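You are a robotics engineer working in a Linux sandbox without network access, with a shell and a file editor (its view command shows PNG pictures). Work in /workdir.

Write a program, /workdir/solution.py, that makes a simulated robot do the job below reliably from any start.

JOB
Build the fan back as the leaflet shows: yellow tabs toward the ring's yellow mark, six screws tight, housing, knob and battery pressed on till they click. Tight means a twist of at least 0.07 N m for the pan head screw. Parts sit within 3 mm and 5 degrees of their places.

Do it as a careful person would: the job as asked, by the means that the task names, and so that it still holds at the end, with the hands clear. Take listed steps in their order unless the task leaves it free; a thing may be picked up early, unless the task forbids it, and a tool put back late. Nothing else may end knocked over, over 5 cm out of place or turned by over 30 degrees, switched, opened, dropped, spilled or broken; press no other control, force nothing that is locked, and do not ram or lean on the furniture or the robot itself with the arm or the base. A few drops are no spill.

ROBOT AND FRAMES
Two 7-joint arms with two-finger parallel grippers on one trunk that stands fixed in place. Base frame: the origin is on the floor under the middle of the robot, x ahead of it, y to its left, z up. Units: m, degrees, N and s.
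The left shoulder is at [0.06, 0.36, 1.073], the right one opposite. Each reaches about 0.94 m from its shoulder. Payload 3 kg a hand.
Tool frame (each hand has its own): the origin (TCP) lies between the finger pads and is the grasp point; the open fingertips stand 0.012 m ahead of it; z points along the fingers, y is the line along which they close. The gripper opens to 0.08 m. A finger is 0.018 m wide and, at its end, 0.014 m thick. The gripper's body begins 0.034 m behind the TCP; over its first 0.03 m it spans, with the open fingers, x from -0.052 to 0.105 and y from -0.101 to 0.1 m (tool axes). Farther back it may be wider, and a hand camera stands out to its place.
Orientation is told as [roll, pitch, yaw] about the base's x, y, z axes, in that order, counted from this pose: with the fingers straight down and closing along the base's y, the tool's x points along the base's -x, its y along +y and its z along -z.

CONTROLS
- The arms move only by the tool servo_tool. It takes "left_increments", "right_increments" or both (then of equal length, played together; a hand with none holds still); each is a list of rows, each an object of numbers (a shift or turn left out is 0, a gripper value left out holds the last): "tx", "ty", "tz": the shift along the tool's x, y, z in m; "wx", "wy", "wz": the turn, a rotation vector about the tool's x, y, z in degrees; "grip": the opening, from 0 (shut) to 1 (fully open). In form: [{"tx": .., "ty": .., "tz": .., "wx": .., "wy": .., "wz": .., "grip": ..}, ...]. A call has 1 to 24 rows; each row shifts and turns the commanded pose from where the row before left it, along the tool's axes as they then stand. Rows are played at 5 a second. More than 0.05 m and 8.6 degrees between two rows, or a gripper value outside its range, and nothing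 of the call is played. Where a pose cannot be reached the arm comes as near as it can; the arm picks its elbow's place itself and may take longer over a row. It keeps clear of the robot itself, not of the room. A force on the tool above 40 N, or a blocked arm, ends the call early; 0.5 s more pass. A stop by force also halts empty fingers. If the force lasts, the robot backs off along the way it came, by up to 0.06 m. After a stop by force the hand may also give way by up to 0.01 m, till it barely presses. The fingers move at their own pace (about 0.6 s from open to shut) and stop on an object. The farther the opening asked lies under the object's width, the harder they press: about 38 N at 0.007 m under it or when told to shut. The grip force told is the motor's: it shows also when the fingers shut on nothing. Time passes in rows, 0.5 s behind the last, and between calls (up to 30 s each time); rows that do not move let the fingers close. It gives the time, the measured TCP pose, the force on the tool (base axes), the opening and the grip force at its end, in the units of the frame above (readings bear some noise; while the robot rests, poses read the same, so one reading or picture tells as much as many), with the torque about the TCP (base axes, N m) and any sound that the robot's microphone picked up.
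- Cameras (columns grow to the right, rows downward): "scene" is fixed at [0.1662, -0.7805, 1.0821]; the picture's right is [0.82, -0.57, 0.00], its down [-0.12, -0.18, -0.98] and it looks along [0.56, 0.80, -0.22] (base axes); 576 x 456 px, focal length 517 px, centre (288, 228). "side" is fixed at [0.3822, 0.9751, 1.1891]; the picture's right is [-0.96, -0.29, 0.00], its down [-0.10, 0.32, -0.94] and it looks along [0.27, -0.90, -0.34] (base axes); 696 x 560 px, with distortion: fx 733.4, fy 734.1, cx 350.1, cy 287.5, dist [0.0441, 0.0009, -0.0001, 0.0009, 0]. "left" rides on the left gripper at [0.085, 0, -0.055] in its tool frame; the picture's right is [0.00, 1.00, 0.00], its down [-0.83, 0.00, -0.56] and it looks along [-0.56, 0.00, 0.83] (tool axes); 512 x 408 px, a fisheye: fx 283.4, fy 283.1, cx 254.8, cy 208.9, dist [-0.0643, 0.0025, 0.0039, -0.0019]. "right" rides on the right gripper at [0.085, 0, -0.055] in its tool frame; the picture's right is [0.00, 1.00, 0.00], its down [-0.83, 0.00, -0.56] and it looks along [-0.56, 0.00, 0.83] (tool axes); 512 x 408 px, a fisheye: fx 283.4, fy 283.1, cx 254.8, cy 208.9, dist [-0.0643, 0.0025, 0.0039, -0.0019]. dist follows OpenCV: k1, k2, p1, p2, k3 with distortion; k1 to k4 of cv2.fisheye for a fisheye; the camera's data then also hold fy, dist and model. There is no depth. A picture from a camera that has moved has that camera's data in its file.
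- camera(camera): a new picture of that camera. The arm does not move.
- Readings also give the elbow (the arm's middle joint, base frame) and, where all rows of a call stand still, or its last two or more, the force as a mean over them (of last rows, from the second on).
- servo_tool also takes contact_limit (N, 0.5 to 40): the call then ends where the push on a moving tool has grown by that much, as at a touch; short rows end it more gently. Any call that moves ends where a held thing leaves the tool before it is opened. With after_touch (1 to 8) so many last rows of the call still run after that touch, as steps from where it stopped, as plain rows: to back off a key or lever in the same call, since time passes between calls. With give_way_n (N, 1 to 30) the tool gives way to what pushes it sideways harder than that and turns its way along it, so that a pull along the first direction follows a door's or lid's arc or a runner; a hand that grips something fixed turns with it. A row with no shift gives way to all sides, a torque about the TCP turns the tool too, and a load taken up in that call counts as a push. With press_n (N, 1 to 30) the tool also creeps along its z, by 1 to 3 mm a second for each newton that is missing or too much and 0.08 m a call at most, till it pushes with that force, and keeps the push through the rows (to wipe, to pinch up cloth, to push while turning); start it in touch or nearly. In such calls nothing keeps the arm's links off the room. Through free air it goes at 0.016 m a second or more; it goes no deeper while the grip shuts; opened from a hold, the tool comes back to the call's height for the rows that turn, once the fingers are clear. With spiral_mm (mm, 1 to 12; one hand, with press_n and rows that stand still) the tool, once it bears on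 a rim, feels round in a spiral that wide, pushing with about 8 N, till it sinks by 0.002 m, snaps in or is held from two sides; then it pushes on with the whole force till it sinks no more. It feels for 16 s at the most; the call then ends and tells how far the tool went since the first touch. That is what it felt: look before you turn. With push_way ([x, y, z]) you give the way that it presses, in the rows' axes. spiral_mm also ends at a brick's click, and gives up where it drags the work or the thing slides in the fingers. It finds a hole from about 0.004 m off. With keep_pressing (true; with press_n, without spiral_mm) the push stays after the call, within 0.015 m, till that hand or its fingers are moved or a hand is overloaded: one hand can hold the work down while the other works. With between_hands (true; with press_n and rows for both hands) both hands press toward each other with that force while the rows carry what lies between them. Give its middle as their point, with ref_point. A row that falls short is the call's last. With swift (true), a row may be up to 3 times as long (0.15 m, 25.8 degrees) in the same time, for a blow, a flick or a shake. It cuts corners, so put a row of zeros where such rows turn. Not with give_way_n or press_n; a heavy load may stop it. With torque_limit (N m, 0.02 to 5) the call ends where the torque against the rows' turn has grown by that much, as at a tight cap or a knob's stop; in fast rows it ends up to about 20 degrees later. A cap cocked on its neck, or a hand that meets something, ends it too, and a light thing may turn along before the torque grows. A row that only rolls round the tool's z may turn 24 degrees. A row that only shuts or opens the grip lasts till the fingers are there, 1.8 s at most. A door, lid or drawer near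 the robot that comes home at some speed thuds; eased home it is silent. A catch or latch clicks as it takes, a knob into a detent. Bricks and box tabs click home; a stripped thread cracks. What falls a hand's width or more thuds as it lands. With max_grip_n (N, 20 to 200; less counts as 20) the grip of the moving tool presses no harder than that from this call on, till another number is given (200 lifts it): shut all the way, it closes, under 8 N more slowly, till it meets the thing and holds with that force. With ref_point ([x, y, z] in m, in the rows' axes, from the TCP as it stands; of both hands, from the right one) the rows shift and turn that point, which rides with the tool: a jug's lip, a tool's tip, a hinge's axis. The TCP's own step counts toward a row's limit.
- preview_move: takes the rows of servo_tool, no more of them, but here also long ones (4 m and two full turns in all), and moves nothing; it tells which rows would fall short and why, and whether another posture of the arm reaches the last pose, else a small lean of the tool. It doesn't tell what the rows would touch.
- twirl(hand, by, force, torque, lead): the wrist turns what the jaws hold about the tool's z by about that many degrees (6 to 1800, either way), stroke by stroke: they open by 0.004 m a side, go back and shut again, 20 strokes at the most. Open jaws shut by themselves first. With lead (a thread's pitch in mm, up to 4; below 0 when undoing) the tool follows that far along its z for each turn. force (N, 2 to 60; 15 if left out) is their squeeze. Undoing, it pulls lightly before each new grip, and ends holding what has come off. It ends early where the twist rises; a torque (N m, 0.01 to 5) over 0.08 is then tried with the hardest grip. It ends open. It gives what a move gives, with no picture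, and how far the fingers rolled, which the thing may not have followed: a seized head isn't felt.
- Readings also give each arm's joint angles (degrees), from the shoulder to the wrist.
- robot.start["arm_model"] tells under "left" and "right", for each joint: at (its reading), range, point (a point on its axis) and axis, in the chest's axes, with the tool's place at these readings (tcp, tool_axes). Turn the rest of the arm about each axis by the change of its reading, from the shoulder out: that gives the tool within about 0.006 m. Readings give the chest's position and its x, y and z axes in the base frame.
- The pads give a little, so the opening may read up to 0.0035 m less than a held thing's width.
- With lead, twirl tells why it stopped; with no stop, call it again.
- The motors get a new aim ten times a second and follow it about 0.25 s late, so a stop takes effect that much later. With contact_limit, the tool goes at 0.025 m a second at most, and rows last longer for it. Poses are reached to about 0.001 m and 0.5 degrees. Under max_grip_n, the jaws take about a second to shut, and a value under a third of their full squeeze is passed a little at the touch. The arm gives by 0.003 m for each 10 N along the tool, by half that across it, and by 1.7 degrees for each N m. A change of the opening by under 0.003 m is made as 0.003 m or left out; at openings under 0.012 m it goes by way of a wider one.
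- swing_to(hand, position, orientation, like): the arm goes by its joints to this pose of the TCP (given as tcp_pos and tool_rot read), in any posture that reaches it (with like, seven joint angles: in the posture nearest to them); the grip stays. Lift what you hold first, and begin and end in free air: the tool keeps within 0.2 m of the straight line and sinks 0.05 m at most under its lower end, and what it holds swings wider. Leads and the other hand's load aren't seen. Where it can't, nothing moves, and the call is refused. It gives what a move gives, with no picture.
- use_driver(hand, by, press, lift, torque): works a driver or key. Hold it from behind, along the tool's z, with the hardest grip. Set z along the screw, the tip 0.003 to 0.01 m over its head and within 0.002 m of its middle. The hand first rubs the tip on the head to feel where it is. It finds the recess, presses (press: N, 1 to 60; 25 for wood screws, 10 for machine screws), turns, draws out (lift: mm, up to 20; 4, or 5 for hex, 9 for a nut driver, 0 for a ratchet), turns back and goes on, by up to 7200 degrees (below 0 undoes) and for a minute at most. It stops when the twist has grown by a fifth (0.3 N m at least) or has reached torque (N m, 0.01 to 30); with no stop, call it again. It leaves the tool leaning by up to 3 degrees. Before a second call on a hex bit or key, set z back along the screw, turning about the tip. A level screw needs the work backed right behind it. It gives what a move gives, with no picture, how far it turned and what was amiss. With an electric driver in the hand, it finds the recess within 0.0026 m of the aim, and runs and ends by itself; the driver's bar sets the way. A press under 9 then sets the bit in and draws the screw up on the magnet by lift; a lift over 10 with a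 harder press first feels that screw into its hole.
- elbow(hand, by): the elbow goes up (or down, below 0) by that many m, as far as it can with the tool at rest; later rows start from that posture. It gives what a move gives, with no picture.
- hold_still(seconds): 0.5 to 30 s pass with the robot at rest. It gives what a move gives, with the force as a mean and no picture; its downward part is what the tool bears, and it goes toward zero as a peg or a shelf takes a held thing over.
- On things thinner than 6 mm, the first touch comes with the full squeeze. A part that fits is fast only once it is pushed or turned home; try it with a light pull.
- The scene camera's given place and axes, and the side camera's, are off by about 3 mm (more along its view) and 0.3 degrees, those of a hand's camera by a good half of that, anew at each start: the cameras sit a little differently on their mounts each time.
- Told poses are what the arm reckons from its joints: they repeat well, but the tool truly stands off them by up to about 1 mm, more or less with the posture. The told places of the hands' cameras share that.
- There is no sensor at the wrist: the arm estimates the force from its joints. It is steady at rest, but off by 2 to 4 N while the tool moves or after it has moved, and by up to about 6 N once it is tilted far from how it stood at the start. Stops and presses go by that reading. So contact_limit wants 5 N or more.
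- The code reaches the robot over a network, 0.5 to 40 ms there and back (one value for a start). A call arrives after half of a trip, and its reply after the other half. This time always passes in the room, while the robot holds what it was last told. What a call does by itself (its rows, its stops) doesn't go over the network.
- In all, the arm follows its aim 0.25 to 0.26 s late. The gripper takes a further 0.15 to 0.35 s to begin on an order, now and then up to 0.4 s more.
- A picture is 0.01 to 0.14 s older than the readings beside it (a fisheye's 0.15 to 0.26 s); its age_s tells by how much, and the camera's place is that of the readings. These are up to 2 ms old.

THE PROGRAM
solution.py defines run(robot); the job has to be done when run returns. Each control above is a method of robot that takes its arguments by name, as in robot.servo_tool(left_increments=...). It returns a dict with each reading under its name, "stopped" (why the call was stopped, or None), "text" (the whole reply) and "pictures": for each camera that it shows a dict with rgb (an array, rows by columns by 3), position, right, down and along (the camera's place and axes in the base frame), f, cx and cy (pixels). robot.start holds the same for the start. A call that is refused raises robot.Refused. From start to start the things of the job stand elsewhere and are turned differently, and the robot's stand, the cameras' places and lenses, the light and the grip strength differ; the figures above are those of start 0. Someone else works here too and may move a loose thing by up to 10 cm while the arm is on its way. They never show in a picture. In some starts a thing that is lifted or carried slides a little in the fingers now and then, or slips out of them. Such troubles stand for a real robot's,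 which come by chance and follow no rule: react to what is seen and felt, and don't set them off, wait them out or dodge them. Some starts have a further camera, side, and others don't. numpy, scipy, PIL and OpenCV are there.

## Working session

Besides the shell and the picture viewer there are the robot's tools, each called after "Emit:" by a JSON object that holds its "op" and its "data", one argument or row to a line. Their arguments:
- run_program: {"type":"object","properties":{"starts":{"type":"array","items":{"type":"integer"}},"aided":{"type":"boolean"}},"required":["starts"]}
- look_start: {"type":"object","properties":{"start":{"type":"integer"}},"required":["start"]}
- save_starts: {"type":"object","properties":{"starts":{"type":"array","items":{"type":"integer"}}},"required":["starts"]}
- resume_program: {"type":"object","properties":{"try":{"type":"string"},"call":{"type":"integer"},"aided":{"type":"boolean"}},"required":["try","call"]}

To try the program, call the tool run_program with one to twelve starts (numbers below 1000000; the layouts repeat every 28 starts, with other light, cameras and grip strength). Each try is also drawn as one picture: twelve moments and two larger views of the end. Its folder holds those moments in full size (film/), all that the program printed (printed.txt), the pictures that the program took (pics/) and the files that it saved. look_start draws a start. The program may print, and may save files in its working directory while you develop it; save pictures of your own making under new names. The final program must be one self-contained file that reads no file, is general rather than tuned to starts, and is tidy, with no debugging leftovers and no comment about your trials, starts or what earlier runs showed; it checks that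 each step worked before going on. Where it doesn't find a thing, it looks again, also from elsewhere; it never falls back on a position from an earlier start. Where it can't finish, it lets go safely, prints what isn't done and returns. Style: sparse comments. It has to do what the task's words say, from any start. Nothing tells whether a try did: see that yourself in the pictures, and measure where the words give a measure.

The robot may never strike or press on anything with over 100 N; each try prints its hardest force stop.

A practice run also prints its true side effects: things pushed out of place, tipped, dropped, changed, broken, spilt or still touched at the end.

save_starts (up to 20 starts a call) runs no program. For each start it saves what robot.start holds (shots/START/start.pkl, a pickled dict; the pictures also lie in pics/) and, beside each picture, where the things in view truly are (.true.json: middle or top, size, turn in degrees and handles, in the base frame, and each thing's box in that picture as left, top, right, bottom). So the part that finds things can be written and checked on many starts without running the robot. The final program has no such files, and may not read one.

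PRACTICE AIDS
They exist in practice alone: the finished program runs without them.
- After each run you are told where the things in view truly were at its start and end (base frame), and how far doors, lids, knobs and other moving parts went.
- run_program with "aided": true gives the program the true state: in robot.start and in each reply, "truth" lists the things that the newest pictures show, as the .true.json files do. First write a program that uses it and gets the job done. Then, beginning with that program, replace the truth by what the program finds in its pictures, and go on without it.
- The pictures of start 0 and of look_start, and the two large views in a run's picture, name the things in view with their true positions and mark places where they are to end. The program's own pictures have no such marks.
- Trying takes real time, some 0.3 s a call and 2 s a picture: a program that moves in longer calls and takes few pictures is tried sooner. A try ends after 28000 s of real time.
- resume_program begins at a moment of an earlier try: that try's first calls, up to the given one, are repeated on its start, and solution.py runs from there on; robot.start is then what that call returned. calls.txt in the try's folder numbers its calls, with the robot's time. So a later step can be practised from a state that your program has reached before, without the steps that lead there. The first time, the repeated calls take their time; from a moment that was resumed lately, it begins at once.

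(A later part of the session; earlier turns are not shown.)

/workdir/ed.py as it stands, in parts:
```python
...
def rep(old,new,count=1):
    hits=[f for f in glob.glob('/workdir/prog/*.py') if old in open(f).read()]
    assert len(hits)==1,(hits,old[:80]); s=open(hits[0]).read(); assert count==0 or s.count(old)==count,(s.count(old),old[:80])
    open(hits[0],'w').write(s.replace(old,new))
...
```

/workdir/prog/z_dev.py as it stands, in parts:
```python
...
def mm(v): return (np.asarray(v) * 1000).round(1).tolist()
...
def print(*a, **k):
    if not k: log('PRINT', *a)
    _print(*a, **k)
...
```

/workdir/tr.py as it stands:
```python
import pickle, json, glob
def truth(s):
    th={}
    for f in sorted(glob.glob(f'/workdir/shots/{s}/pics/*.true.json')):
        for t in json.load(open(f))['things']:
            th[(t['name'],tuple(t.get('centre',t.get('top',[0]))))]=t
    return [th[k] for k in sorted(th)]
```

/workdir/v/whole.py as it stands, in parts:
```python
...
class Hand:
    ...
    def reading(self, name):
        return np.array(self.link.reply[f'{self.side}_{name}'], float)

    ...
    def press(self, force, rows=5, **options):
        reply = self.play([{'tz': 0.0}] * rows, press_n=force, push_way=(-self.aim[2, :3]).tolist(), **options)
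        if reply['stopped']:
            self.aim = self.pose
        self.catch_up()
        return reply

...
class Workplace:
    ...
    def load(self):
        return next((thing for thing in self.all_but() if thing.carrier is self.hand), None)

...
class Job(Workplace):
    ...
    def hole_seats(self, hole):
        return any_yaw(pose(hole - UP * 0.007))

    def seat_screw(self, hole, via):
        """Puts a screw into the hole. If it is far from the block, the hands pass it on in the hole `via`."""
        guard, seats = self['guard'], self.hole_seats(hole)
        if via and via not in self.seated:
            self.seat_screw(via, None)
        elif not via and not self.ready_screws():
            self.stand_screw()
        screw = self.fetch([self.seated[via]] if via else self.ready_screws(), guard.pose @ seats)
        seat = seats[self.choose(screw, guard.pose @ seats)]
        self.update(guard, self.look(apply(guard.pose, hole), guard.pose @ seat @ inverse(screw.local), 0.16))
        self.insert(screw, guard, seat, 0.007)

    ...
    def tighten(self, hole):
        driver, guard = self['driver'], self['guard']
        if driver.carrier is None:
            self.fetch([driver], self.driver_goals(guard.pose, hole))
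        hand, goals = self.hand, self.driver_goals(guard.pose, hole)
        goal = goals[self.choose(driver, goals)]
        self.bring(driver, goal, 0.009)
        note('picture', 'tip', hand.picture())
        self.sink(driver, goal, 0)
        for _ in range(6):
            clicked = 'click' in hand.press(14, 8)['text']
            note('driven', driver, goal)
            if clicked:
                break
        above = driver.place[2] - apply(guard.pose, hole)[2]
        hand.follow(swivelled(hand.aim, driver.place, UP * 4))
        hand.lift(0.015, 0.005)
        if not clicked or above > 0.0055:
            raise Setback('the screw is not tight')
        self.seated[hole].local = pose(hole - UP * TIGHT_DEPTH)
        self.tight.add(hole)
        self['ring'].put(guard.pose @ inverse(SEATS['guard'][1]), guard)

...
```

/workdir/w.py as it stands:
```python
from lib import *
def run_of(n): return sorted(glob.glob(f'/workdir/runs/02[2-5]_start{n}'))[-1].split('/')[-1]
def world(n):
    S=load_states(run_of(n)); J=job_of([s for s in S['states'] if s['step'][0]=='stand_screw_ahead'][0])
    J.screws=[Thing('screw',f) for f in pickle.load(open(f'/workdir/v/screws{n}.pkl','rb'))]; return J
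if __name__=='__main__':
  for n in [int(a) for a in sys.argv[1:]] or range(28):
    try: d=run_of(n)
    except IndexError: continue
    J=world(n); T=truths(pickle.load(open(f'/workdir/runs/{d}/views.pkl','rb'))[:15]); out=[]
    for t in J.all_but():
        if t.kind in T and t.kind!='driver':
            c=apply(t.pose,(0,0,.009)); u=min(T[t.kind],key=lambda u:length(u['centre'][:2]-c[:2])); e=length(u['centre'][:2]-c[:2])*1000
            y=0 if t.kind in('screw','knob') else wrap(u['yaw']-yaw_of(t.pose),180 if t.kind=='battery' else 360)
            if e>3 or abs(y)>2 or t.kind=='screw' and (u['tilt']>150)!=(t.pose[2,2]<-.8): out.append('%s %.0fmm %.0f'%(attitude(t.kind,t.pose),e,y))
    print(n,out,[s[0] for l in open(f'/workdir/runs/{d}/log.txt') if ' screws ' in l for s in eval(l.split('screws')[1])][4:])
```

```bash
cd /workdir && cat prog/z_dev.py build.py dry.py ed.py lg; cat v/dry1.txt | awk '{n=length($0); print $1, substr($0, n>110?n-110:1)}'
```

```text
import pickle, base64, zlib, sys, traceback, time
DEV = {'job': None, 'log': open('log.txt', 'w'), 'views': [], 'states': [], 'events': [], 'calls': 0, 'truth': {}}
NAMES = {'control housing': 'housing', 'domed wire guard': 'guard', 'electric cross screwdriver': 'driver', 'pan head screw': 'screw', 'ribbed speed knob': 'knob', 'short carry handle': 'handle', 'small battery': 'battery', 'rim ring': 'ring'}
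MID = {'housing': .0165, 'guard': .037, 'driver': .153, 'screw': .009, 'knob': .0085, 'handle': .023, 'battery': .022, 'ring': .016}
def mm(v): return (np.asarray(v) * 1000).round(1).tolist()
def log(*a):
    print('%d %.0f' % (DEV['calls'], DEV['job'].link.reply['clock']), *a, file=DEV['log'], flush=True)
def err(thing, frame=None):
    frame = thing.pose if frame is None else frame; T = DEV['job'].link.reply.get('truth', [])
    if thing.kind == 'driver':
        return ['tiperr %s ax %s' % (mm(np.array(t['pivot']) - frame[:3, 3]), t['axis'][:2]) for t in T if t['name'].endswith('shaft')]
    c = apply(frame, (0, 0, MID.get(thing.kind, 0))); T = [t for t in T if NAMES.get(t['name']) == thing.kind]
    if not T: return ''
    t = min(T, key=lambda t: length(t['centre'] - c))
    return 'err %s yaw %.1f tilt %s' % (mm(t['centre'] - c), 0 if thing.kind in ('screw', 'knob') else wrap(t.get('yaw', 0) - yaw_of(frame)), t.get('tilt'))
def state(J):
    ref = lambda c: None if c is None else c.side if isinstance(c, Hand) else c.kind
    return dict(things=[(t.kind, t.local, ref(t.carrier)) for t in J.all_but()], foreign=J.foreign, hand=J.hand.side,
                hands={k: (h.aim, h.lens_shift, tuple(h.grasp) if h.grasp else None) for k, h in J.hands.items()}, calls=DEV['calls'],
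                sets={k: set(v) for k, v in vars(J).items() if isinstance(v, set)}, start={k: v for k, v in J.link.reply.items() if k != 'pictures'})
def restore(J, s):
    L = [Thing(k, l, [] if k == 'backdrop' else None) for k, l, _ in s['things']]
    J.things = {t.kind: t for t in L if t.kind != 'screw'}; J.screws = [t for t in L if t.kind == 'screw']
    for t, (_, _, c) in zip(L, s['things']): t.carrier = {**J.hands, **J.things}.get(c)
    J.floor = plane_points(J['jig'].place, (0.45, 0.7), 0.005, BENCH); J.foreign = s['foreign']
    J['backdrop'].solids = backdrop(J.floor, J.foreign, J['jig'].place[0] + 0.16)
    J.hand = J.hands[s['hand']]; vars(J).update({k: set(v) for k, v in s['sets'].items()})
    for k, (a, l, g) in s['hands'].items(): h = J.hands[k]; h.aim, h.lens_shift, h.grasp = a, l, g and Grasp(*g)
def note(what, *a):
    J = DEV['job']; h = J.hand
    if what == 'step':
        log('STEP', *a); DEV['states'].append({**state(J), 'step': a})
        if a[0] == STOP: raise KeyboardInterrupt
    elif what == 'plan': log(' plan', attitude(a[0].kind, a[0].pose), mm(a[0].place), a[1].hand and a[1].hand.side, '%.1f' % a[1].cost, 'direct' if a[2] else 'detour', a[1].hand and tool_angles(a[0].pose @ a[1].grasp.before).round())
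    elif what == 'update':
        log('  see', a[0].kind, 'v%d' % a[1].number, '%.2f' % a[3], *([] if a[2] is None else [mm(a[2][:3, 3] - a[0].place), '%.1f' % wrap(yaw_of(a[2]) - yaw_of(a[0].pose)), err(a[0], a[2])]), DEV.pop('fit', ''))
        DEV['events'].append(dict(what=what, index=J.all_but().index(a[0]), view=a[1].number, frame=a[2], score=a[3], **state(J)))
    elif what == 'picture': DEV['events'].append(dict(what=a[0], view=a[1].number, **state(J))); log('  picture', a[0], a[1].number)
    elif what == 'gripped': log('  gripped w %.1f' % (h.width * 1000), 'z %.1f' % ((h.pose - a[0].pose @ a[1].before)[2, 3] * 1000), err(a[0], h.pose @ inverse(a[1].after)))
    elif what in ('brought', 'sunk', 'felt', 'driven'):
        log('  ' + what, mm(a[0].place - a[1][:3, 3]), 'F', h.reading('contact_force').round().tolist(), 'w %.1f' % (h.width * 1000), err(a[0]), tool_angles(h.pose).round() if what == 'brought' else '')
    elif what == 'swung':
        d = h.reading('joint angles') - a[1]
        if np.abs(d).max() > 6 or apart(h.pose, a[0]) > .003: log('  swung off', d.round(), mm(apart(h.pose, a[0])))
    elif what == 'route':
        if len(a[0]) > 2: log('  route via', len(a[0]) - 2)
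    elif what == 'screws': log('  screws', [(round(float(s), 2), *([] if f is None else [attitude('screw', f)[0], *(apply(f, (0, 0, .009))[:2] * 1000).round().astype(int).tolist()])) for f, s in a[0]])
    elif what == 'screw fit': DEV['fit'] = [float(x) for x in a[0]]
    else: log(' ', what, *[np.round(x, 1).tolist() if what == 'reach' else x for x in a])
_call, _picture, _init, _run, _print = Link.call, Hand.picture, Job.__init__, run, print
def call(self, name, **k):
    DEV['calls'] += 1; r = _call(self, name, **k)
    for t in r.get('truth', []): DEV['truth'][t['name']] = t
    x = [l for l in r['text'].split('\n') if 'heard' in l or 'reach' in l or 'stopped' in l and 'as much as was asked' not in l]
    if x: log('   !', ' / '.join(x).replace('; the commanded pose is now the measured one', '')[:170])
    return r
def picture(self):
    v = _picture(self); v.number = len(DEV['views'])
    DEV['views'].append(dict(pictures={self.side: self.link.reply['pictures'][self.side]}, opening=v.opening, shift=self.lens_shift, truth=self.link.reply.get('truth', [])))
    return v
def init(self, robot):
    s = RESUME and pickle.loads(zlib.decompress(base64.b64decode(RESUME)))
    if s: robot.start.update({**s['start'], **robot.start})
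    _init(self, robot); DEV['job'] = self
    if s: restore(self, s); DEV['calls'] = s['calls']
def print(*a, **k):
    if not k: log('PRINT', *a)
    _print(*a, **k)
Link.call, Hand.picture, Job.__init__ = call, picture, init
def run(robot):
    t = time.process_time()
    try: _run(robot)
    except KeyboardInterrupt: pass
    except Exception: print(traceback.format_exc()[-900:])
    log('END cpu %.0f' % (time.process_time() - t)); DEV['states'].append({**state(DEV['job']), 'step': ('end',)})
    pickle.dump({k: DEV[k] for k in ('states', 'events', 'truth')}, open('states.pkl', 'wb'))
    for v in DEV['views']:
        for p in v['pictures'].values(): p['rgb'] = cv2.imencode('.jpg', np.ascontiguousarray(p['rgb']), [1, 97, cv2.IMWRITE_JPEG_SAMPLING_FACTOR, cv2.IMWRITE_JPEG_SAMPLING_FACTOR_444])[1]
    pickle.dump(DEV['views'], open('views.pkl', 'wb'))
"""build.py final | dev [stop=STEP] [resume=RUNDIR:CALL]"""
import sys, glob, re, pickle, base64, zlib
src=''.join(open(f).read() for f in sorted(glob.glob('/workdir/prog/[a-y]_*.py')))
o=dict(a.split('=') for a in sys.argv[2:])
if sys.argv[1]=='final':
    src=''.join(l for l in src.splitlines(True) if not l.lstrip().startswith('note('))
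else:
    res=None
    if 'resume' in o:
        d,c=o['resume'].split(':'); s=[s for s in pickle.load(open(glob.glob(f'/workdir/runs/{d}/states.pkl')[0],'rb'))['states'] if s['calls']==int(c)][0]
        res=base64.b64encode(zlib.compress(pickle.dumps(s))).decode()
    src+=f'\nSTOP={o.get("stop")!r}\nRESUME={res!r}\n'+open('/workdir/prog/z_dev.py').read()
compile(src,'s','exec'); open('/workdir/solution.py','w').write(src); print(len(src.splitlines()),'lines')
from w import *
import lib, tr, types
class Fake:
    class Refused(Exception): pass
    def __init__(s,start): s.start=start; s.t=0; s.calls=0; s.short=0
    def setp(s,h,T,q=None):
        q,ok=h.chain.solve(T[None],0,h.reading('joint angles') if q is None else q); s.short+=not ok[0]
        s.T[h.side]=T
        return {h.side+'_tcp_pos':T[:3,3],h.side+'_tool_rot':tool_angles(T),h.side+'_joint angles':q[0],'stopped':None,'text':'heard: snap click'}
    def servo_tool(s,**k):
        side='left' if 'left_increments' in k else 'right'; h=s.job.hands[side]; T=s.T[side]; o={}
        for r in k[side+'_increments']:
            T=T@pose([r.get(a,0) for a in('tx','ty','tz')],turn([r.get(a,0) for a in('wx','wy','wz')])); s.t+=.2
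            if 'grip' in r: o[side+'_width']=r['grip']*.08 or s.w; s.t+=.8
        s.t+=.5; s.calls+=1
        return {**s.setp(h,T),**o}
    def swing_to(s,hand,position,orientation,like):
        s.t+=2; return s.setp(s.job.hands[hand],pose(position,tool_axes(*orientation[::-1])),like)
def dry(n,keep=False):
    J=world(n); R=Fake(J.link.reply); J.link.robot=R; R.job=J; R.T={k:h.aim for k,h in J.hands.items()}; C=J['jig'].place; log=[]
    def nt(*a):
        if a[0]=='plan':
            p=a[2]; log.append('%s%s%s%.1f'%('' if a[3] else '~',attitude(a[1].kind,a[1].pose)[:2],p.hand.side[0].upper() if p.hand else '-',p.cost))
            if p.grasp: R.w=np.mean(p.grasp.widths)
        if a[0]=='route' and len(a[1])>2: log.append('v')
        if a[0]=='reach': J.reach=a
    lib.note=nt
    def pr(*a):
        log.append('['+' '.join(a)+']')
        for t in J.loose_screws(): log.append('%s'%((t.place-C)[:2].round(3)))
        raise GiveUp('')
    lib.print=pr
    Hand.picture=lambda s:None
    J.update=lambda *a:True
    t=time.time()
    try: J.build()
    except GiveUp as e: log.append('GIVEUP '+str(e))
    r='%d %s cpu %ds sim %ds short %d: %s'%(n,C[:2].round(2),time.time()-t,R.t,R.short,' '.join(log)[-900:])
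    return (J,r) if keep else r
def why(hand,relief,tools,opening):
    f=relief.gaps(apply(tools,finger_points(opening)))[0]>=-.0005; b=relief.gaps(apply(tools,HAND_POINTS))[0]>=.002
    q,r=hand.chain.solve(tools); r2=hand.chain.solve(shifted(tools,UP*.06))[1]; u=relief.gaps(hand.chain.underside(q))[3]>.01
    return np.select([~r,~r2,~f,~b,~u],['.',',','f','b','u'],'#')
def table(J,thing,choices,frame=None,side='right',extra=(),without=()):
    R=Relief([*J.all_but(thing,*without),*extra]); frame=thing.pose if frame is None else frame; rows={}
    for g in choices:
        T=frame@g.before; a=tool_angles(T); rows.setdefault(round(a[1]),[]).append((round(a[2])%360,why(J.hands[side],R,T[None],g.opening)[0]))
    for p in sorted(rows): print('   %4d'%p,' '.join('%d%s'%x for x in sorted(rows[p])) if len(rows[p])<9 else ''.join(x[1] for x in sorted(rows[p])))
def draw(J):
    R=Relief(J.all_but()); C=J['jig'].place; c=R.cells(C); im=np.clip((R.layers[0][c[0]-170:c[0]+260,c[1]-400:c[1]+130]-BENCH)/.12,0,1)**.5*255
    return cv2.applyColorMap(im.astype(np.uint8)[::-1,::-1],cv2.COLORMAP_TURBO)
if __name__=='__main__':
    from multiprocessing import Pool
    ns=[int(a) for a in sys.argv[1:]] or range(28)
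    if len(ns)==1:
        import cProfile,pstats; p=cProfile.Profile(); print(p.runcall(dry,ns[0])); pstats.Stats(p).sort_stats('cumtime').print_stats(22)
    else:
        for r in Pool(2).imap(dry,ns): print(r,flush=True)
import glob
def rep(old,new,count=1):
    hits=[f for f in glob.glob('/workdir/prog/*.py') if old in open(f).read()]
    assert len(hits)==1,(hits,old[:80]); s=open(hits[0]).read(); assert count==0 or s.count(old)==count,(s.count(old),old[:80])
    open(hits[0],'w').write(s.replace(old,new))
def fn(head,new):
    """replace the def/class that starts with `head` (incl. indent)"""
    hits=[f for f in glob.glob('/workdir/prog/[a-y]*.py') if '\n'+head in open(f).read()]
    assert len(hits)==1,(hits,head); L=open(hits[0]).read().split('\n')
    i=[k for k,l in enumerate(L) if l.startswith(head)]; assert len(i)==1,head; i=i[0]; ind=len(head)-len(head.lstrip()); j=i+1
    while j<len(L) and (not L[j].strip() or len(L[j])-len(L[j].lstrip())>ind): j+=1
    e=j
    while not L[e-1].strip(): e-=1
    L[i:(e if new else j)]=new.strip('\n').split('\n') if new else []
    open(hits[0],'w').write('\n'.join(L).rstrip('\n')+'\n')
#!/bin/bash
# lg RUN [fromcall [tocall]]
awk -v a=${2:-0} -v b=${3:-99999} '$1>=a && $1<=b' /workdir/runs/$1/log.txt | grep -v "  find \|  spots\|  screws \|it sank and bears" | sed -E 's/\(the readings are from after the stop\)//; s/; the commanded pose is now the measured one//; s/yaw 0.0 //; s/^([0-9]+) [0-9]+ +/\1 /; s/\.0([],])/\1/g; s/, / /g; s/ +/ /g; s/-0([] ])/0\1/g' | cut -c1-170
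0 yR1.3 lyR0.5 guL0.0 stL2.5 stL4.9 drR0.6 guL0.6 stL3.5 stR3.8 drR0.0 [mount: no grasp suits the handle] GIVEUP 
1 lyR0.5 guL0.0 stR1.6 v stR2.9 drR0.0 guL0.6 v stR1.6 v stR4.1 drR0.0 [mount: no grasp suits the handle] GIVEUP 
2 0.8 ~lyR7.6 v lyR1.4 guL0.0 stL2.0 stL1.9 stL2.9 stR3.4 drR0.0 haR0.8 stR0.8 stR0.7 drR0.0 hoR0.1 knR0.1 baR0.0
3 1.6 v stR2.9 drR0.0 guR0.0 stR1.1 stR4.6 drR0.0 ~haR3.7 haR0.0 stR1.3 stR0.7 drR0.0 guR1.5 hoR0.8 knR0.5 baR0.0
4 .2 lyR0.1 ~lyR0.2 lyR0.1 ~lyR2.3 lyR0.5 ~lyR1.1 lyR0.5 guL0.0 stR2.6 drR0.0 GIVEUP a screw hole is out of reach
5 R3.1 lyR0.8 ~lyR7.5 lyR2.4 guL0.0 stL1.2 stL2.0 stL2.8 stR3.4 drR0.0 [mount: no grasp suits the handle] GIVEUP 
6 .4 lyR2.4 ~lyR2.5 lyR0.1 ~lyR1.3 lyR0.1 ~lyR1.8 lyR0.1 guL0.0 stL2.5 drR0.6 GIVEUP a screw hole is out of reach
7 ~lyR1.5 lyR0.5 ~lyR4.9 lyR1.4 ~lyR3.9 lyR1.8 ~haR4.2 v guL0.0 stR2.6 drR0.0 GIVEUP a screw hole is out of reach
8 L1.9 stL1.9 stL2.8 stR3.5 drR0.0 haL1.7 v stL0.7 [seat_screw: no grasp suits the screw] [ 0.176 -0.259] GIVEUP 
9 .8 drR0.0 guR0.0 [seat_screw: no grasp suits the screw] [ 0.177 -0.108] [ 0.179 -0.157] [-0.117 -0.162] GIVEUP 
10 .9 lyR0.2 ~lyR2.6 lyR0.8 ~lyR1.8 lyR0.5 ~lyR2.4 lyR0.8 guL0.0 stR1.6 drR0.1 GIVEUP a screw hole is out of reach
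11 guL0.0 stL2.3 stL1.1 stR3.9 drR0.0 guR0.0 stR2.8 drR0.0 haR3.6 stR0.7 stR0.7 drR0.0 guL1.0 hoR1.6 knR0.3 baR0.0
12 .0 guL0.6 v stR1.5 v stR4.6 drR0.0 haR0.0 stR1.3 [seat_screw: no grasp suits the screw] [ 0.144 -0.218] GIVEUP 
13  stL2.5 stL4.9 drR0.7 guL0.6 stL3.7 stR3.8 drR0.1 haR2.7 stL4.3 v v stR1.3 v drR0.1 guL1.0 hoR2.4 knR3.0 baR0.9
14 0.7 v ~lyL3.1 lyL0.5 guL0.0 stL1.1 stL1.1 stL2.8 stR3.4 drR0.0 haR3.6 stR0.8 stR0.7 drR0.0 hoR0.8 knR1.0 baR0.2
15 lyL4.7 v guL0.0 stR1.6 stR1.1 stL3.5 v stR4.8 drR0.0 [tighten: the driver cannot be taken to its place] GIVEUP 
16 yR1.5 lyR0.5 guL0.0 stL2.4 stR3.5 drR0.0 guR0.0 stR2.0 stR3.0 drR0.0 [mount: no grasp suits the handle] GIVEUP 
17 0.8 ~lyR8.6 lyR2.6 guL0.0 stL1.1 stL1.1 stL2.8 stR3.5 drR0.0 haR0.0 stR0.8 stR0.7 drR0.0 hoR0.8 knL0.7 v baL0.5
18 tR1.6 stR1.9 stL3.9 v stR3.4 drR0.0 haR2.6 stR0.8 stR0.7 drR0.0 hoR0.8 [mount: no grasp suits the knob] GIVEUP 
19 drR0.0 guR0.0 stR0.9 stR3.0 drR0.0 haR0.0 stR0.7 [seat_screw: no grasp suits the screw] [ 0.158 -0.174] GIVEUP 
20 .9 v stR1.6 v stR0.9 stR3.2 drR0.1 haR1.6 stR0.7 [seat_screw: no grasp suits the screw] [ 0.167 -0.245] GIVEUP 
21 R1.0 ~lyR10.4 lyR2.4 guL0.0 stL1.2 stL1.9 stL3.3 stR3.4 drR0.0 haR0.0 stR0.7 stR0.7 drR0.0 hoR0.8 knR0.1 baR0.0
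22 stR2.8 drR0.0 guR0.0 stR4.5 drR0.0 haR2.1 stR0.7 [seat_screw: no grasp suits the screw] [-0.048 -0.164] GIVEUP 
23 aR0.0 ~lyR5.5 lyR1.0 guL0.0 stL1.2 stL1.1 stL2.8 stR3.4 drR0.0 haR0.0 stR0.8 stR0.7 drR0.0 hoR1.7 knR0.1 baR3.4
24 .5 v stR0.9 stR2.8 drR0.0 haR1.3 [seat_screw: no grasp suits the screw] [ 0.051 -0.317] [-0.042 -0.159] GIVEUP 
25 yR0.1 ~lyR2.1 lyR0.1 ~lyR1.6 lyR0.5 ~lyR3.5 lyR1.5 v guL0.0 stR2.6 v drR0.0 GIVEUP a screw hole is out of reach
26  v lyR0.8 ~lyR3.4 lyL1.1 v guL0.0 stL2.4 stL2.0 stL2.9 stR3.4 drR0.0 [mount: no grasp suits the handle] GIVEUP 
27 R2.6 v stR2.9 drR0.0 guL0.6 v stR1.6 v stR4.3 drR0.0 haR0.0 stR1.3 stR0.7 drR0.0 guL1.2 v hoR1.4 knR12.4 baR0.0
```

```bash
cd /workdir && ./lg 026_start2 547 600 | head -70; grep -n "press_n" runs/026_start2/calls.txt | sed -n '8,16p' | cut -c1-260; ls runs | tail -8; ls src
```

```text
547 STEP tighten ((0.0919 0.0919 0.0065),)
547 plan driver [730.5 -232.8 756] right 0.0 direct [ -0. -30. 0.]
552 see stand v62 0.72 [1.1 -0.6 0] -0.2 
557 gripped w 42.0 z 0.5 ['tiperr [-1.8 -0.1 -0.5] ax [-0.01 0]']
562 brought [0.2 0.2 9.1] F [-2 -2 -4] w 42.0 ['tiperr [-1.4 -0.1 -0.6] ax [-0.01 0]'] [ -0. -30. 0.]
564 picture tip 63
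565 sunk [-0.1 0.2 4.8] F [-1 -2 -3] w 42.0 ['tiperr [-1.1 -0.1 -0.3] ax [-0.01 0]'] 
566 driven [6.7 -3.4 2.9] F [0 -6 9] w 41.8 ['tiperr [1.1 -0.5 -0.4] ax [-0.04 0.01]'] 
567 driven [-0.1 2.4 0.9] F [-2 -3 11] w 42.0 ['tiperr [1 -0.3 -0.4] ax [-0.02 -0.01]'] 
568 driven [-0.5 -0.6 0.8] F [-3 -4 11] w 42.0 ['tiperr [1.3 -0.3 -0.3] ax [-0.02 0.01]'] 
569 driven [-0.6 -0.6 0.7] F [-3 -4 11] w 42.0 ['tiperr [1.4 -0.3 -0.2] ax [-0.02 0.01]'] 
570 driven [-0.1 -0.5 0.7] F [-3 -4 11] w 42.0 ['tiperr [1 -0.4 -0.2] ax [-0.02 0.01]'] 
571 driven [-0.9 -0.9 0.9] F [-2 -4 10] w 42.0 ['tiperr [0.7 0 -0.4] ax [-0.02 0.01]'] 
573 PRINT tighten: the screw is not tight
578 brought [-0.2 0 68.2] F [-3 -2 -2] w 42.0 ['tiperr [0.4 0.4 -0.2] ax [-0.02 0]'] [ 0. -30. -0.]
579 sunk [-1.1 0 50.5] F [-5 -4 -2] w 42.0 ['tiperr [0.4 0.4 -0.5] ax [-0.01 0]'] 
580 sunk [-0.2 0.4 0.3] F [-3 -2 -2] w 42.0 ['tiperr [-0.6 0 -0.3] ax [-0.01 0]'] 
582 STEP tighten ((0.0919 0.0919 0.0065),)
582 plan driver [731.7 -233.4 756] right 0.0 direct [ 0. -30. 0.]
587 see stand v64 0.73 [0 -0.1 0] 0.1 
592 gripped w 42.0 z 0.3 ['tiperr [-0.5 0.6 -0.3] ax [-0.02 0]']
024_start22
024_start23
024_start24
024_start25
025_start26
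025_start27
026_start14
026_start2
base0.py
base1.py
cam.py
```

```bash
cd /workdir && python -c "
import tr
T=tr.truth(2)
for t in (T.values() if isinstance(T,dict) else T):
    if 'screw' in t['name'] and t['name']!='pan head screw': print(t)
"; sed -n '567,573p' runs/026_start2/calls.txt | cut -c1-300; ls runs | grep 01[78]; grep -h -i "click" runs/01[78]*/printed.txt | cut -c1-400 | head
```

```text
{'name': 'cross screwdriver', 'centre': [0.73, -0.316, 0.851], 'size': [0.032, 0.028, 0.19], 'yaw': -90.0, 'tilt': 1, 'foot_top_z': [0.756, 0.946], 'box': [408, 157, 425, 222]}
{'name': 'electric cross screwdriver', 'centre': [0.729, -0.233, 0.909], 'size': [0.042, 0.042, 0.134], 'yaw': -90.0, 'tilt': 0, 'foot_top_z': [0.842, 0.976], 'box': [379, 145, 409, 220]}
{'name': 'electric cross screwdriver shaft', 'centre': [0.73, -0.233, 0.805], 'moves': 'turns', 'axis': [-0.01, 0.0, 1.0], 'pivot': [0.73, -0.233, 0.756], 'now': -0.0, 'shut_open': [0.0, 360.0], 'box': [390, 220, 394, 230]}
567 926.0 s servo_tool
568 928.1 s servo_tool
569 930.2 s servo_tool
570 932.4 s servo_tool
571 933.2 s servo_tool
572 934.3 s servo_tool
573 935.4 s servo_tool
017_start17
018_start17
 press t 198.9 tcp [-1.2, 1.0, 184.0] F [0.4, -0.2, 11.8] bit [1.0, 0.0, -5.0] [0.0, 0.01] -2666.0 screw [1.0, 0.0, -11.0] -109.0 0 heard: click
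```

```bash
cd /workdir && python - <<'E'
from ed import *
rep("""        for _ in range(6):
            clicked = 'click' in hand.press(14, 8)['text']
""","""        for force in (10, 14, 14, 18, 22, 26):
            clicked = 'click' in hand.press(force, 8)['text']
""")
rep("""'F', h.reading('contact_force').round().tolist(), 'w""","""'F', h.reading('contact_force').round().tolist(), h.reading('wrist_torque').round(2).tolist() if what == 'driven' else '', 'w""")
rep("""% (mm(np.array(t['pivot']) - frame[:3, 3]), t['axis'][:2]) for""","""% (mm(np.array(t['pivot']) - frame[:3, 3]), t['axis'][:2] + [t['now']]) for""")
E
python build.py dev resume=026_start2:547 stop=present
```

```text
1751 lines
```

Emit:
{"op": "resume_program", "data": {
  "try": "026_start2",
  "call": 547,
  "aided": true
}}

```text
start 2: the program ran to its end; ended at 1461 s after 401 calls; force stops 1, the hardest at 40 N; side effects: none; picture: runs/027_start2/film.png
truly, at the start (base frame, m): domed wire guard middle [0.604, 0.462, 0.787], turned -51.0 degrees; short carry handle middle [0.706, -0.098, 0.773], turned -94.0 degrees; pan head screw middle [0.637, -0.151, 0.753], turned -16.0 degrees; pan head screw middle [0.403, -0.112, 0.754], turned 26.0 degrees; pan head screw middle [0.456, -0.176, 0.754], turned -32.0 degrees; pan head screw middle [0.657, -0.34, 0.754], turned 94.0 degrees; pan head screw middle [0.624, -0.212, 0.753], turned -116.0 degrees; control housing middle [0.593, -0.279, 0.766], turned -171.0 degrees; ribbed speed knob middle [0.487, -0.099, 0.758], turned -105.0 degrees; small battery middle [0.456, -0.263, 0.772], turned -66.0 degrees; electric cross screwdriver middle [0.729, -0.233, 0.909], turned -90.0 degrees; cross screwdriver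 middle [0.73, -0.316, 0.851], turned -90.0 degrees; way bar (green end pushed in: it drives in; red: o middle [0.724, -0.233, 0.858], slid to 0.005 (shut -0.005, open 0.005); electric cross screwdriver shaft middle [0.73, -0.233, 0.805], turned to -0.0 degrees (shut 0.0, open 360.0); rim ring middle [0.605, 0.1, 0.778], turned -90.0 degrees; leaflet middle [0.943, 0.038, 0.883], turned -94.0 degrees
truly, at the end (base frame, m): domed wire guard middle [0.603, 0.102, 0.822], turned -90.0 degrees; short carry handle middle [0.768, -0.128, 0.773], turned -99.0 degrees; pan head screw middle [0.695, 0.193, 0.792], turned 7.0 degrees; pan head screw middle [0.511, 0.009, 0.792], turned 159.0 degrees; pan head screw middle [0.661, -0.155, 0.753], turned -81.0 degrees; pan head screw middle [0.645, -0.075, 0.753], turned 79.0 degrees; pan head screw middle [0.511, 0.193, 0.792], turned -22.0 degrees; pan head screw middle [0.695, 0.009, 0.792], turned -56.0 degrees; control housing middle [0.593, -0.279, 0.766], turned -171.0 degrees; ribbed speed knob middle [0.487, -0.099, 0.758], turned -105.0 degrees; small battery middle [0.456, -0.263, 0.772], turned -66.0 degrees
truly, parts that move: way bar (green end pushed in: it drives in; red: o slides from -5 (shut) to 5 (open) mm: 5 at the start, 5 to 5 on the way, 5 at the end; electric cross screwdriver shaft turns from 0 (shut) to 360 (open) degrees: -0 at the start, -0 to -0 on the way, -0 at the end
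seat_screw: the hand met something on its way down
seat_screw: the hand met something on its way down
seat_screw: the screw did not find the hole
seat_screw: the hand met something on its way down
seat_screw: stopped in row 1 (right hand): the force on the tool passed its limit at 40 N (the readings are from after the stop); the commanded pose is now the measured one
seat_screw: the hand met something on its way down
Stopped, since seat_screw keeps failing. Not done: handle, housing, knob, battery, 6 of the screws.
```

```bash
cd /workdir && ls shots | tr '\n' ' '; python -c "
import tr,os
o=[]
for s in sorted(int(x) for x in os.listdir('shots') if x.isdigit()):
    T=tr.truth(s); T=T.values() if isinstance(T,dict) else T
    o.append((s,[t['now'] for t in T if 'way bar' in t['name']][:1]))
print(o)
"; python - <<'E'
import pickle,glob
o={}
for f in glob.glob('/workdir/runs/02[2-6]*/states.pkl'):
    try: t=pickle.load(open(f,'rb'))['truth']
    except Exception as e: print(e); continue
    o[f.split('start')[1].split('/')[0]]=[v['now'] for k,v in t.items() if 'way bar' in k]
print(o)
E
```

```text
0 1 10 11 12 13 14 15 16 17 18 19 2 20 21 22 23 24 25 26 27 3 4 5 6 7 8 9 [(0, []), (1, [0.005]), (2, [0.005]), (3, [0.005]), (4, [0.005]), (5, [0.005]), (6, [0.005]), (7, [0.005]), (8, [0.005]), (9, [0.005]), (10, []), (11, [0.005]), (12, [0.005]), (13, [0.005]), (14, [0.005]), (15, [0.005]), (16, [0.005]), (17, [0.005]), (18, [0.005]), (19, [0.005]), (20, [0.005]), (21, [0.005]), (22, []), (23, [0.005]), (24, [0.005]), (25, []), (26, [0.005]), (27, [])]
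{'0': [0.005], '24': [0.005], '22': [0.005], '26': [0.005], '16': [0.005], '9': [0.005], '7': [0.005], '18': [0.005], '14': [0.005], '15': [0.005], '21': [0.005], '20': [0.005], '1': [0.005], '19': [0.005], '2': [0.005], '8': [0.005], '23': [0.005], '25': [0.005], '11': [0.005], '3': [0.005], '6': [0.005], '5': [0.005], '27': [0.005], '12': [0.005], '10': [0.005], '13': [0.005], '4': [0.005], '17': [0.005]}
```

```bash
cd /workdir && python - <<'E'
from ed import *
rep("""        guard, seats = self['guard'], self.hole_seats(hole)
        if via and""","""        guard, seats = self['guard'], self.hole_seats(hole)
        if hole in self.seated:
            return
        if via and""")
E
python build.py dev resume=026_start2:547 stop=present
```

```text
1753 lines
```

Emit:
{"op": "resume_program", "data": {
  "try": "026_start2",
  "call": 547,
  "aided": true
}}

```text
start 2: the program ran to its end; ended at 1224 s after 180 calls; force stops 0; side effects: fb drivers power is still touched; picture: runs/028_start2/film.png
truly, at the start (base frame, m): domed wire guard middle [0.604, 0.462, 0.787], turned -51.0 degrees; short carry handle middle [0.706, -0.098, 0.773], turned -94.0 degrees; pan head screw middle [0.637, -0.151, 0.753], turned -16.0 degrees; pan head screw middle [0.403, -0.112, 0.754], turned 26.0 degrees; pan head screw middle [0.456, -0.176, 0.754], turned -32.0 degrees; pan head screw middle [0.657, -0.34, 0.754], turned 94.0 degrees; pan head screw middle [0.624, -0.212, 0.753], turned -116.0 degrees; control housing middle [0.593, -0.279, 0.766], turned -171.0 degrees; ribbed speed knob middle [0.487, -0.099, 0.758], turned -105.0 degrees; small battery middle [0.456, -0.263, 0.772], turned -66.0 degrees; electric cross screwdriver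 middle [0.729, -0.233, 0.909], turned -90.0 degrees; cross screwdriver middle [0.73, -0.316, 0.851], turned -90.0 degrees; way bar (green end pushed in: it drives in; red: o middle [0.724, -0.233, 0.858], slid to 0.005 (shut -0.005, open 0.005); electric cross screwdriver shaft middle [0.73, -0.233, 0.805], turned to -0.0 degrees (shut 0.0, open 360.0); rim ring middle [0.605, 0.1, 0.778], turned -90.0 degrees; leaflet middle [0.943, 0.038, 0.883], turned -94.0 degrees
truly, at the end (base frame, m): domed wire guard middle [0.878, 0.14, 0.826], turned 21.0 degrees; short carry handle middle [0.768, -0.128, 0.773], turned -99.0 degrees; pan head screw middle [0.756, 0.191, 0.803], turned 166.0 degrees; pan head screw middle [0.993, 0.087, 0.78], turned -41.0 degrees; pan head screw middle [0.59, -0.135, 0.771], turned 132.0 degrees; pan head screw middle [0.59, -0.165, 0.771], turned 180.0 degrees; pan head screw middle [0.823, 0.021, 0.805], turned 30.0 degrees; control housing middle [0.593, -0.279, 0.766], turned -171.0 degrees; ribbed speed knob middle [0.487, -0.099, 0.758], turned -105.0 degrees; small battery middle [0.456, -0.263, 0.772], turned -66.0 degrees; electric cross screwdriver middle [0.735, -0.235, 0.973], turned -90.0 degrees; way bar (green end pushed in: it drives in; red: o middle [0.734, -0.235, 0.922], slid to 0.005 (shut -0.005, open 0.005); electric cross screwdriver shaft middle [0.743, -0.235, 0.869], turned to -38616.9 degrees (shut 0.0, open 360.0); cross screwdriver middle [0.73, -0.316, 0.851], turned -90.0 degrees; leaflet middle [0.996, -0.287, 0.883], turned -89.0 degrees
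truly, parts that move: way bar (green end pushed in: it drives in; red: o slides from -5 (shut) to 5 (open) mm: 5 at the start, 5 to 5 on the way, 5 at the end; electric cross screwdriver shaft turns from 0 (shut) to 360 (open) degrees: -0 at the start, -38616.9 to -0 on the way, -38616.9 at the end
tighten: the screw is not tight
tighten: the screw is not tight
tighten: the driver does not go into its stand
tighten: the driver does not go into its stand
tighten: the driver does not go into its stand
tighten: the driver does not go into its stand
tighten: the driver does not go into its stand
Stopped, since tighten keeps failing. Not done: handle, housing, knob, battery, 3 of the screws.
~~~^^^^^^^^^^^^
  File "solution.py", line 1557, in fasten
    self.attempt(self.tighten, hole)
    ~~~~~~~~~~~~^^^^^^^^^^^^^^^^^^^^
  File "solution.py", line 1317, in attempt
    raise GiveUp(f'{step.__name__} keeps failing')
<run_path>.GiveUp: tighten keeps failing

During handling of the above exception, another exception occurred:

Traceback (most recent call last):
  File "solution.py", line 1746, in run
    try: _run(robot)
         ~~~~^^^^^^^
  File "solution.py", line 1667, in run
    job.recover()
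    ~~~~~~~~~~~^^
  File "solution.py", line 1328, in recover
    self.put_away(load)
    ~~~~~~~~~~~~~^^^^^^
  File "solution.py", line 1461, in put_away
    return self.return_driver()
           ~~~~~~~~~~~~~~~~~~^^
  File "solution.py", line 1590, in return_driver
    raise Setback('the driver does not go into its stand')
<run_path>.Setback: the driver does not go into its stand
```

```bash
cd /workdir && ./lg 028_start2 547 680 | sed "s/\['tiperr//; s/'\]//" | head -75
```

```text
547 STEP mount ('guard',)
547 reach [[2 6.2 5.2 9.8 8.6] [1 5.2 4.2 9.8 8.6] [3.4 8.4 7.4 10.6 12] [2.8 7.8 6.8 12.7 9.5]] [0 0 0 0]
547 STEP seat_screw ((0.0919 0.0919 0.0065) None)
547 STEP seat_screw ((0.0919 -0.0919 0.0065) None)
547 STEP seat_screw ((-0.0919 0.0919 0.0065) None)
547 STEP seat_screw ((-0.0919 -0.0919 0.0065) None)
547 STEP tighten ((0.0919 0.0919 0.0065),)
547 plan driver [730.5 -232.8 756] right 0.0 direct [ -0. -30. 0.]
552 see stand v0 0.73 [1.1 -0.6 0] -0.0 
557 gripped w 42.0 z 0.1  [-1.1 0.7 -0.1] ax [-0.01 0 0]
562 brought [0.2 -0.2 9.3] F [-1 -2 -3] w 42.0  [-0.3 1.3 0.2] ax [-0.01 0 0] [ -0. -30. 0.]
564 picture tip 1
565 sunk [0.4 -0.3 4.7] F [-1 -2 -2] w 42.0  [-0.6 0.4 -0.2] ax [-0.01 0 -11.1] 
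566 driven [2.6 2.7 4.3] F [0 -1 6] [0.35 -0.37 0.08] w 42.0  [-0.7 0.4 0.2] ax [-0.02 -0.01 -598.1] 
567 driven [3.1 2.9 4.2] F [0 -1 12] [0.33 -0.33 0.11] w 42.0  [-1.2 0.2 0.3] ax [-0.02 -0.01 -2080.8] 
568 driven [2.9 2.6 4.3] F [0 -2 11] [0.35 -0.33 0.13] w 42.0  [0 0.5 0.2] ax [-0.03 -0.01 -3763.4] 
569 driven [2.9 2.5 4.3] F [0 -2 15] [0.11 -0.3 0.02] w 42.0  [0 0.6 0.2] ax [-0.03 -0.01 -5613.6] 
570 driven [3.2 2.4 4.3] F [0 -2 19] [0.14 -0.15 0.09] w 42.0  [-0.3 0.7 0.2] ax [-0.03 -0.01 -7537.3] 
571 driven [3.9 2.5 4.2] F [-1 -2 22] [0.21 -0.12 0.07] w 41.8  [0 0.6 0.3] ax [-0.03 -0.01 -9450.9] 
573 PRINT tighten: the screw is not tight
577 brought [0.3 0.4 67.9] F [-2 -4 -3] w 42.0  [0.1 1 0.1] ax [-0.01 0 -10881.9] [ -0. -30. 0.]
578 sunk [-0.7 -0.2 49.4] F [-3 -2 -2] w 42.0  [0.1 0.6 -0.4] ax [-0.01 0 -10881.9] 
579 sunk [0 0.8 0] F [-3 -1 4] w 42.0  [-0.7 0.6 0] ax [-0.01 0 -10900.4] 
581 STEP tighten ((0.0919 0.0919 0.0065),)
581 plan driver [731.6 -233.4 756] right 0.0 direct [ 0. -30. 0.]
586 see stand v2 0.73 [-0.2 0.3 0] -0.2 
591 gripped w 42.0 z 0.2  [-0.1 1.2 -0.2] ax [-0.02 0 -10928.8]
599 brought [-0.3 0 8.8] F [0 -1 -4] w 42.0  [0.2 1.1 -0.3] ax [-0.02 0 -10928.8] [ 0. -30. 0.]
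601 picture tip 3
602 sunk [0.3 -0.2 4.4] F [0 -2 -3] w 42.0  [-0.4 1.3 0.1] ax [-0.02 0 -10942.9] 
603 driven [5.5 0.5 3.1] F [2 -2 5] [-0.14 -0.69 0.01] w 41.8  [0.3 0.6 -0.6] ax [-0.05 0 -11441.6] 
604 driven [5.3 -2.7 0.8] F [0 -4 9] [-0.42 -0.36 0.05] w 41.8  [0.6 -0.2 -0.3] ax [-0.05 0.01 -12617.3] 
605 driven [2.7 -0.6 -2.7] F [-1 -2 11] [-0.27 -0.26 0.96] w 41.8  [1.2 -0.3 0.2] ax [-0.04 0.01 -13416.2] 
606 ! heard: click
606 driven [3 -0.7 -2.7] F [-2 -4 15] [-0.15 -0.19 0.81] w 41.8  [0.9 -0.3 0.2] ax [-0.04 0.01 -13418.5] 
608 STEP tighten ((0.0919 -0.0919 0.0065),)
616 brought [0.3 0.1 8.9] F [-3 -2 -4] w 42.0  [0.3 -1.1 -0.4] ax [-0.03 0 -13418.5] [ 0. -30. -0.]
618 picture tip 4
619 sunk [0.1 -0.5 4.5] F [-2 -3 -4] w 42.0  [0.5 -0.5 0] ax [-0.03 0 -13436.4] 
620 driven [3.6 -6.4 2.8] F [1 -6 5] [-0.17 -0.5 0.33] w 41.8  [1.1 -0.6 -0.3] ax [-0.04 0.03 -14049.4] 
621 driven [1.8 -2.5 -0.5] F [0 -6 8] [-0.22 -0.26 0.22] w 41.8  [1.8 -0.5 0] ax [-0.04 0.02 -14992.7] 
622 driven [2.1 -2.3 -2.7] F [2 -3 8] [-0.09 -0.5 0.52] w 41.8  [1.5 -0.7 0.2] ax [-0.04 0.02 -15949.9] 
623 ! heard: click
623 driven [2 -2.5 -2.7] F [2 -4 11] [-0.14 -0.61 0.65] w 41.8  [1.7 -1.6 0.2] ax [-0.04 0.02 -16004.3] 
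625 STEP tighten ((-0.0919 0.0919 0.0065),)
636 brought [-1.2 -0.7 9.6] F [-2 -3 -6] w 42.0  [2 -1 -0.1] ax [-0.04 0.01 -16004.3] [ -0. -30. 0.]
638 picture tip 5
639 sunk [-1.2 0 2.4] F [-3 -2 -2] w 41.8  [1.9 -0.7 0.1] ax [-0.04 0.01 -16004.3] 
640 driven [-1 0 0] F [-3 -2 6] [0.06 -0.09 0.12] w 41.8  [1.8 -0.7 0.5] ax [-0.04 0.01 -16720] 
641 driven [-1 0.1 -2.6] F [-2 -3 9] [-0.11 -0.15 0.34] w 41.8  [1.7 -0.8 0.1] ax [-0.04 0.01 -18303.1] 
642 ! heard: click
642 driven [-0.5 -0.1 -2.6] F [-2 -3 12] [0.01 -0.16 0.83] w 41.8  [1.2 -0.5 0.1] ax [-0.04 0.01 -18499.9] 
644 STEP tighten ((-0.0919 -0.0919 0.0065),)
646 ! heard: click thud
650 brought [0.4 0.1 9.2] F [-1 -2 -4] w 42.0  [8.2 1.1 0.3] ax [-0.07 -0.01 -18707.6] [ 0. -30. 0.]
652 picture tip 6
653 sunk [0.2 -0.2 -0.1] F [-2 -2 -4] w 42.0  [8.4 0.4 -0.4] ax [-0.07 -0.01 -18707.6] 
654 driven [0 0.1 -34.2] F [-2 -3 -3] [0.26 -0.23 0.17] w 42.0  [8.6 0.1 -0.3] ax [-0.07 -0.01 -18707.6] 
655 driven [1.6 -2.6 -34.4] F [-1 -6 10] [-0.26 -0.45 0.23] w 42.0  [9 -0.1 -0.1] ax [-0.08 0.01 -19860.4] 
656 driven [1.6 -2.6 -34.4] F [-1 -6 11] [-0.25 -0.36 0.18] w 42.0  [9 0.9 -0.1] ax [-0.08 0.01 -21582] 
657 driven [2.2 -3.2 -34.5] F [-1 -7 16] [-0.45 -0.57 0.2] w 42.0  [8.4 0.5 0] ax [-0.08 0.01 -23476] 
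658 driven [2.4 -3.2 -34.6] F [-2 -7 19] [-0.51 -0.47 0.2] w 42.0  [10.1 -0.6 0.1] ax [-0.09 0.02 -25396.1] 
659 driven [2.1 -3.4 -34.7] F [-1 -7 23] [-0.53 -0.12 0.17] w 42.0  [10.5 -0.4 0.2] ax [-0.09 0.02 -27314.5] 
661 PRINT tighten: the screw is not tight
668 brought [0.2 -0.2 68.2] F [-1 -3 -2] w 42.0  [11.1 -0.8 -0.2] ax [-0.08 0 -28736.2] [ 0. -30. 0.]
669 sunk [0.2 -0.3 64] F [-1 -3 -3] w 42.0  [10.1 -0.7 0] ax [-0.08 0 -28768] 
670 felt [0.2 -6.2 63.9] F [-1 -3 2] w 42.0  [10.2 0.2 0.1] ax [-0.08 0 -30321.3] 
671 sunk [-1.3 -7.1 63.9] F [-2 -3 -2] w 42.0  [10.7 0.1 0.1] ax [-0.08 0.01 -30485.6] 
671 PRINT tighten: the driver does not go into its stand
677 brought [-0.2 0.3 68.1] F [-1 -4 -3] w 42.0  [10.6 -0.3 -0.1] ax [-0.08 0 -30485.6] [ -0. -30. -0.]
678 sunk [0.2 0.2 63.9] F [-2 -4 -1] w 42.0  [10.2 -0.2 0.1] ax [-0.08 0 -30500.3] 
679 felt [-2.3 -6.4 63.8] F [0 -1 -2] w 42.0  [10.6 0.4 0.2] ax [-0.08 0 -32066.3] 
680 sunk [-3.3 -6.4 63.9] F [-1 -2 -3] w 42.0  [10.7 -0.5 0.1] ax [-0.07 0 -32119.1] 
680 PRINT tighten: the driver does not go into its stand
```

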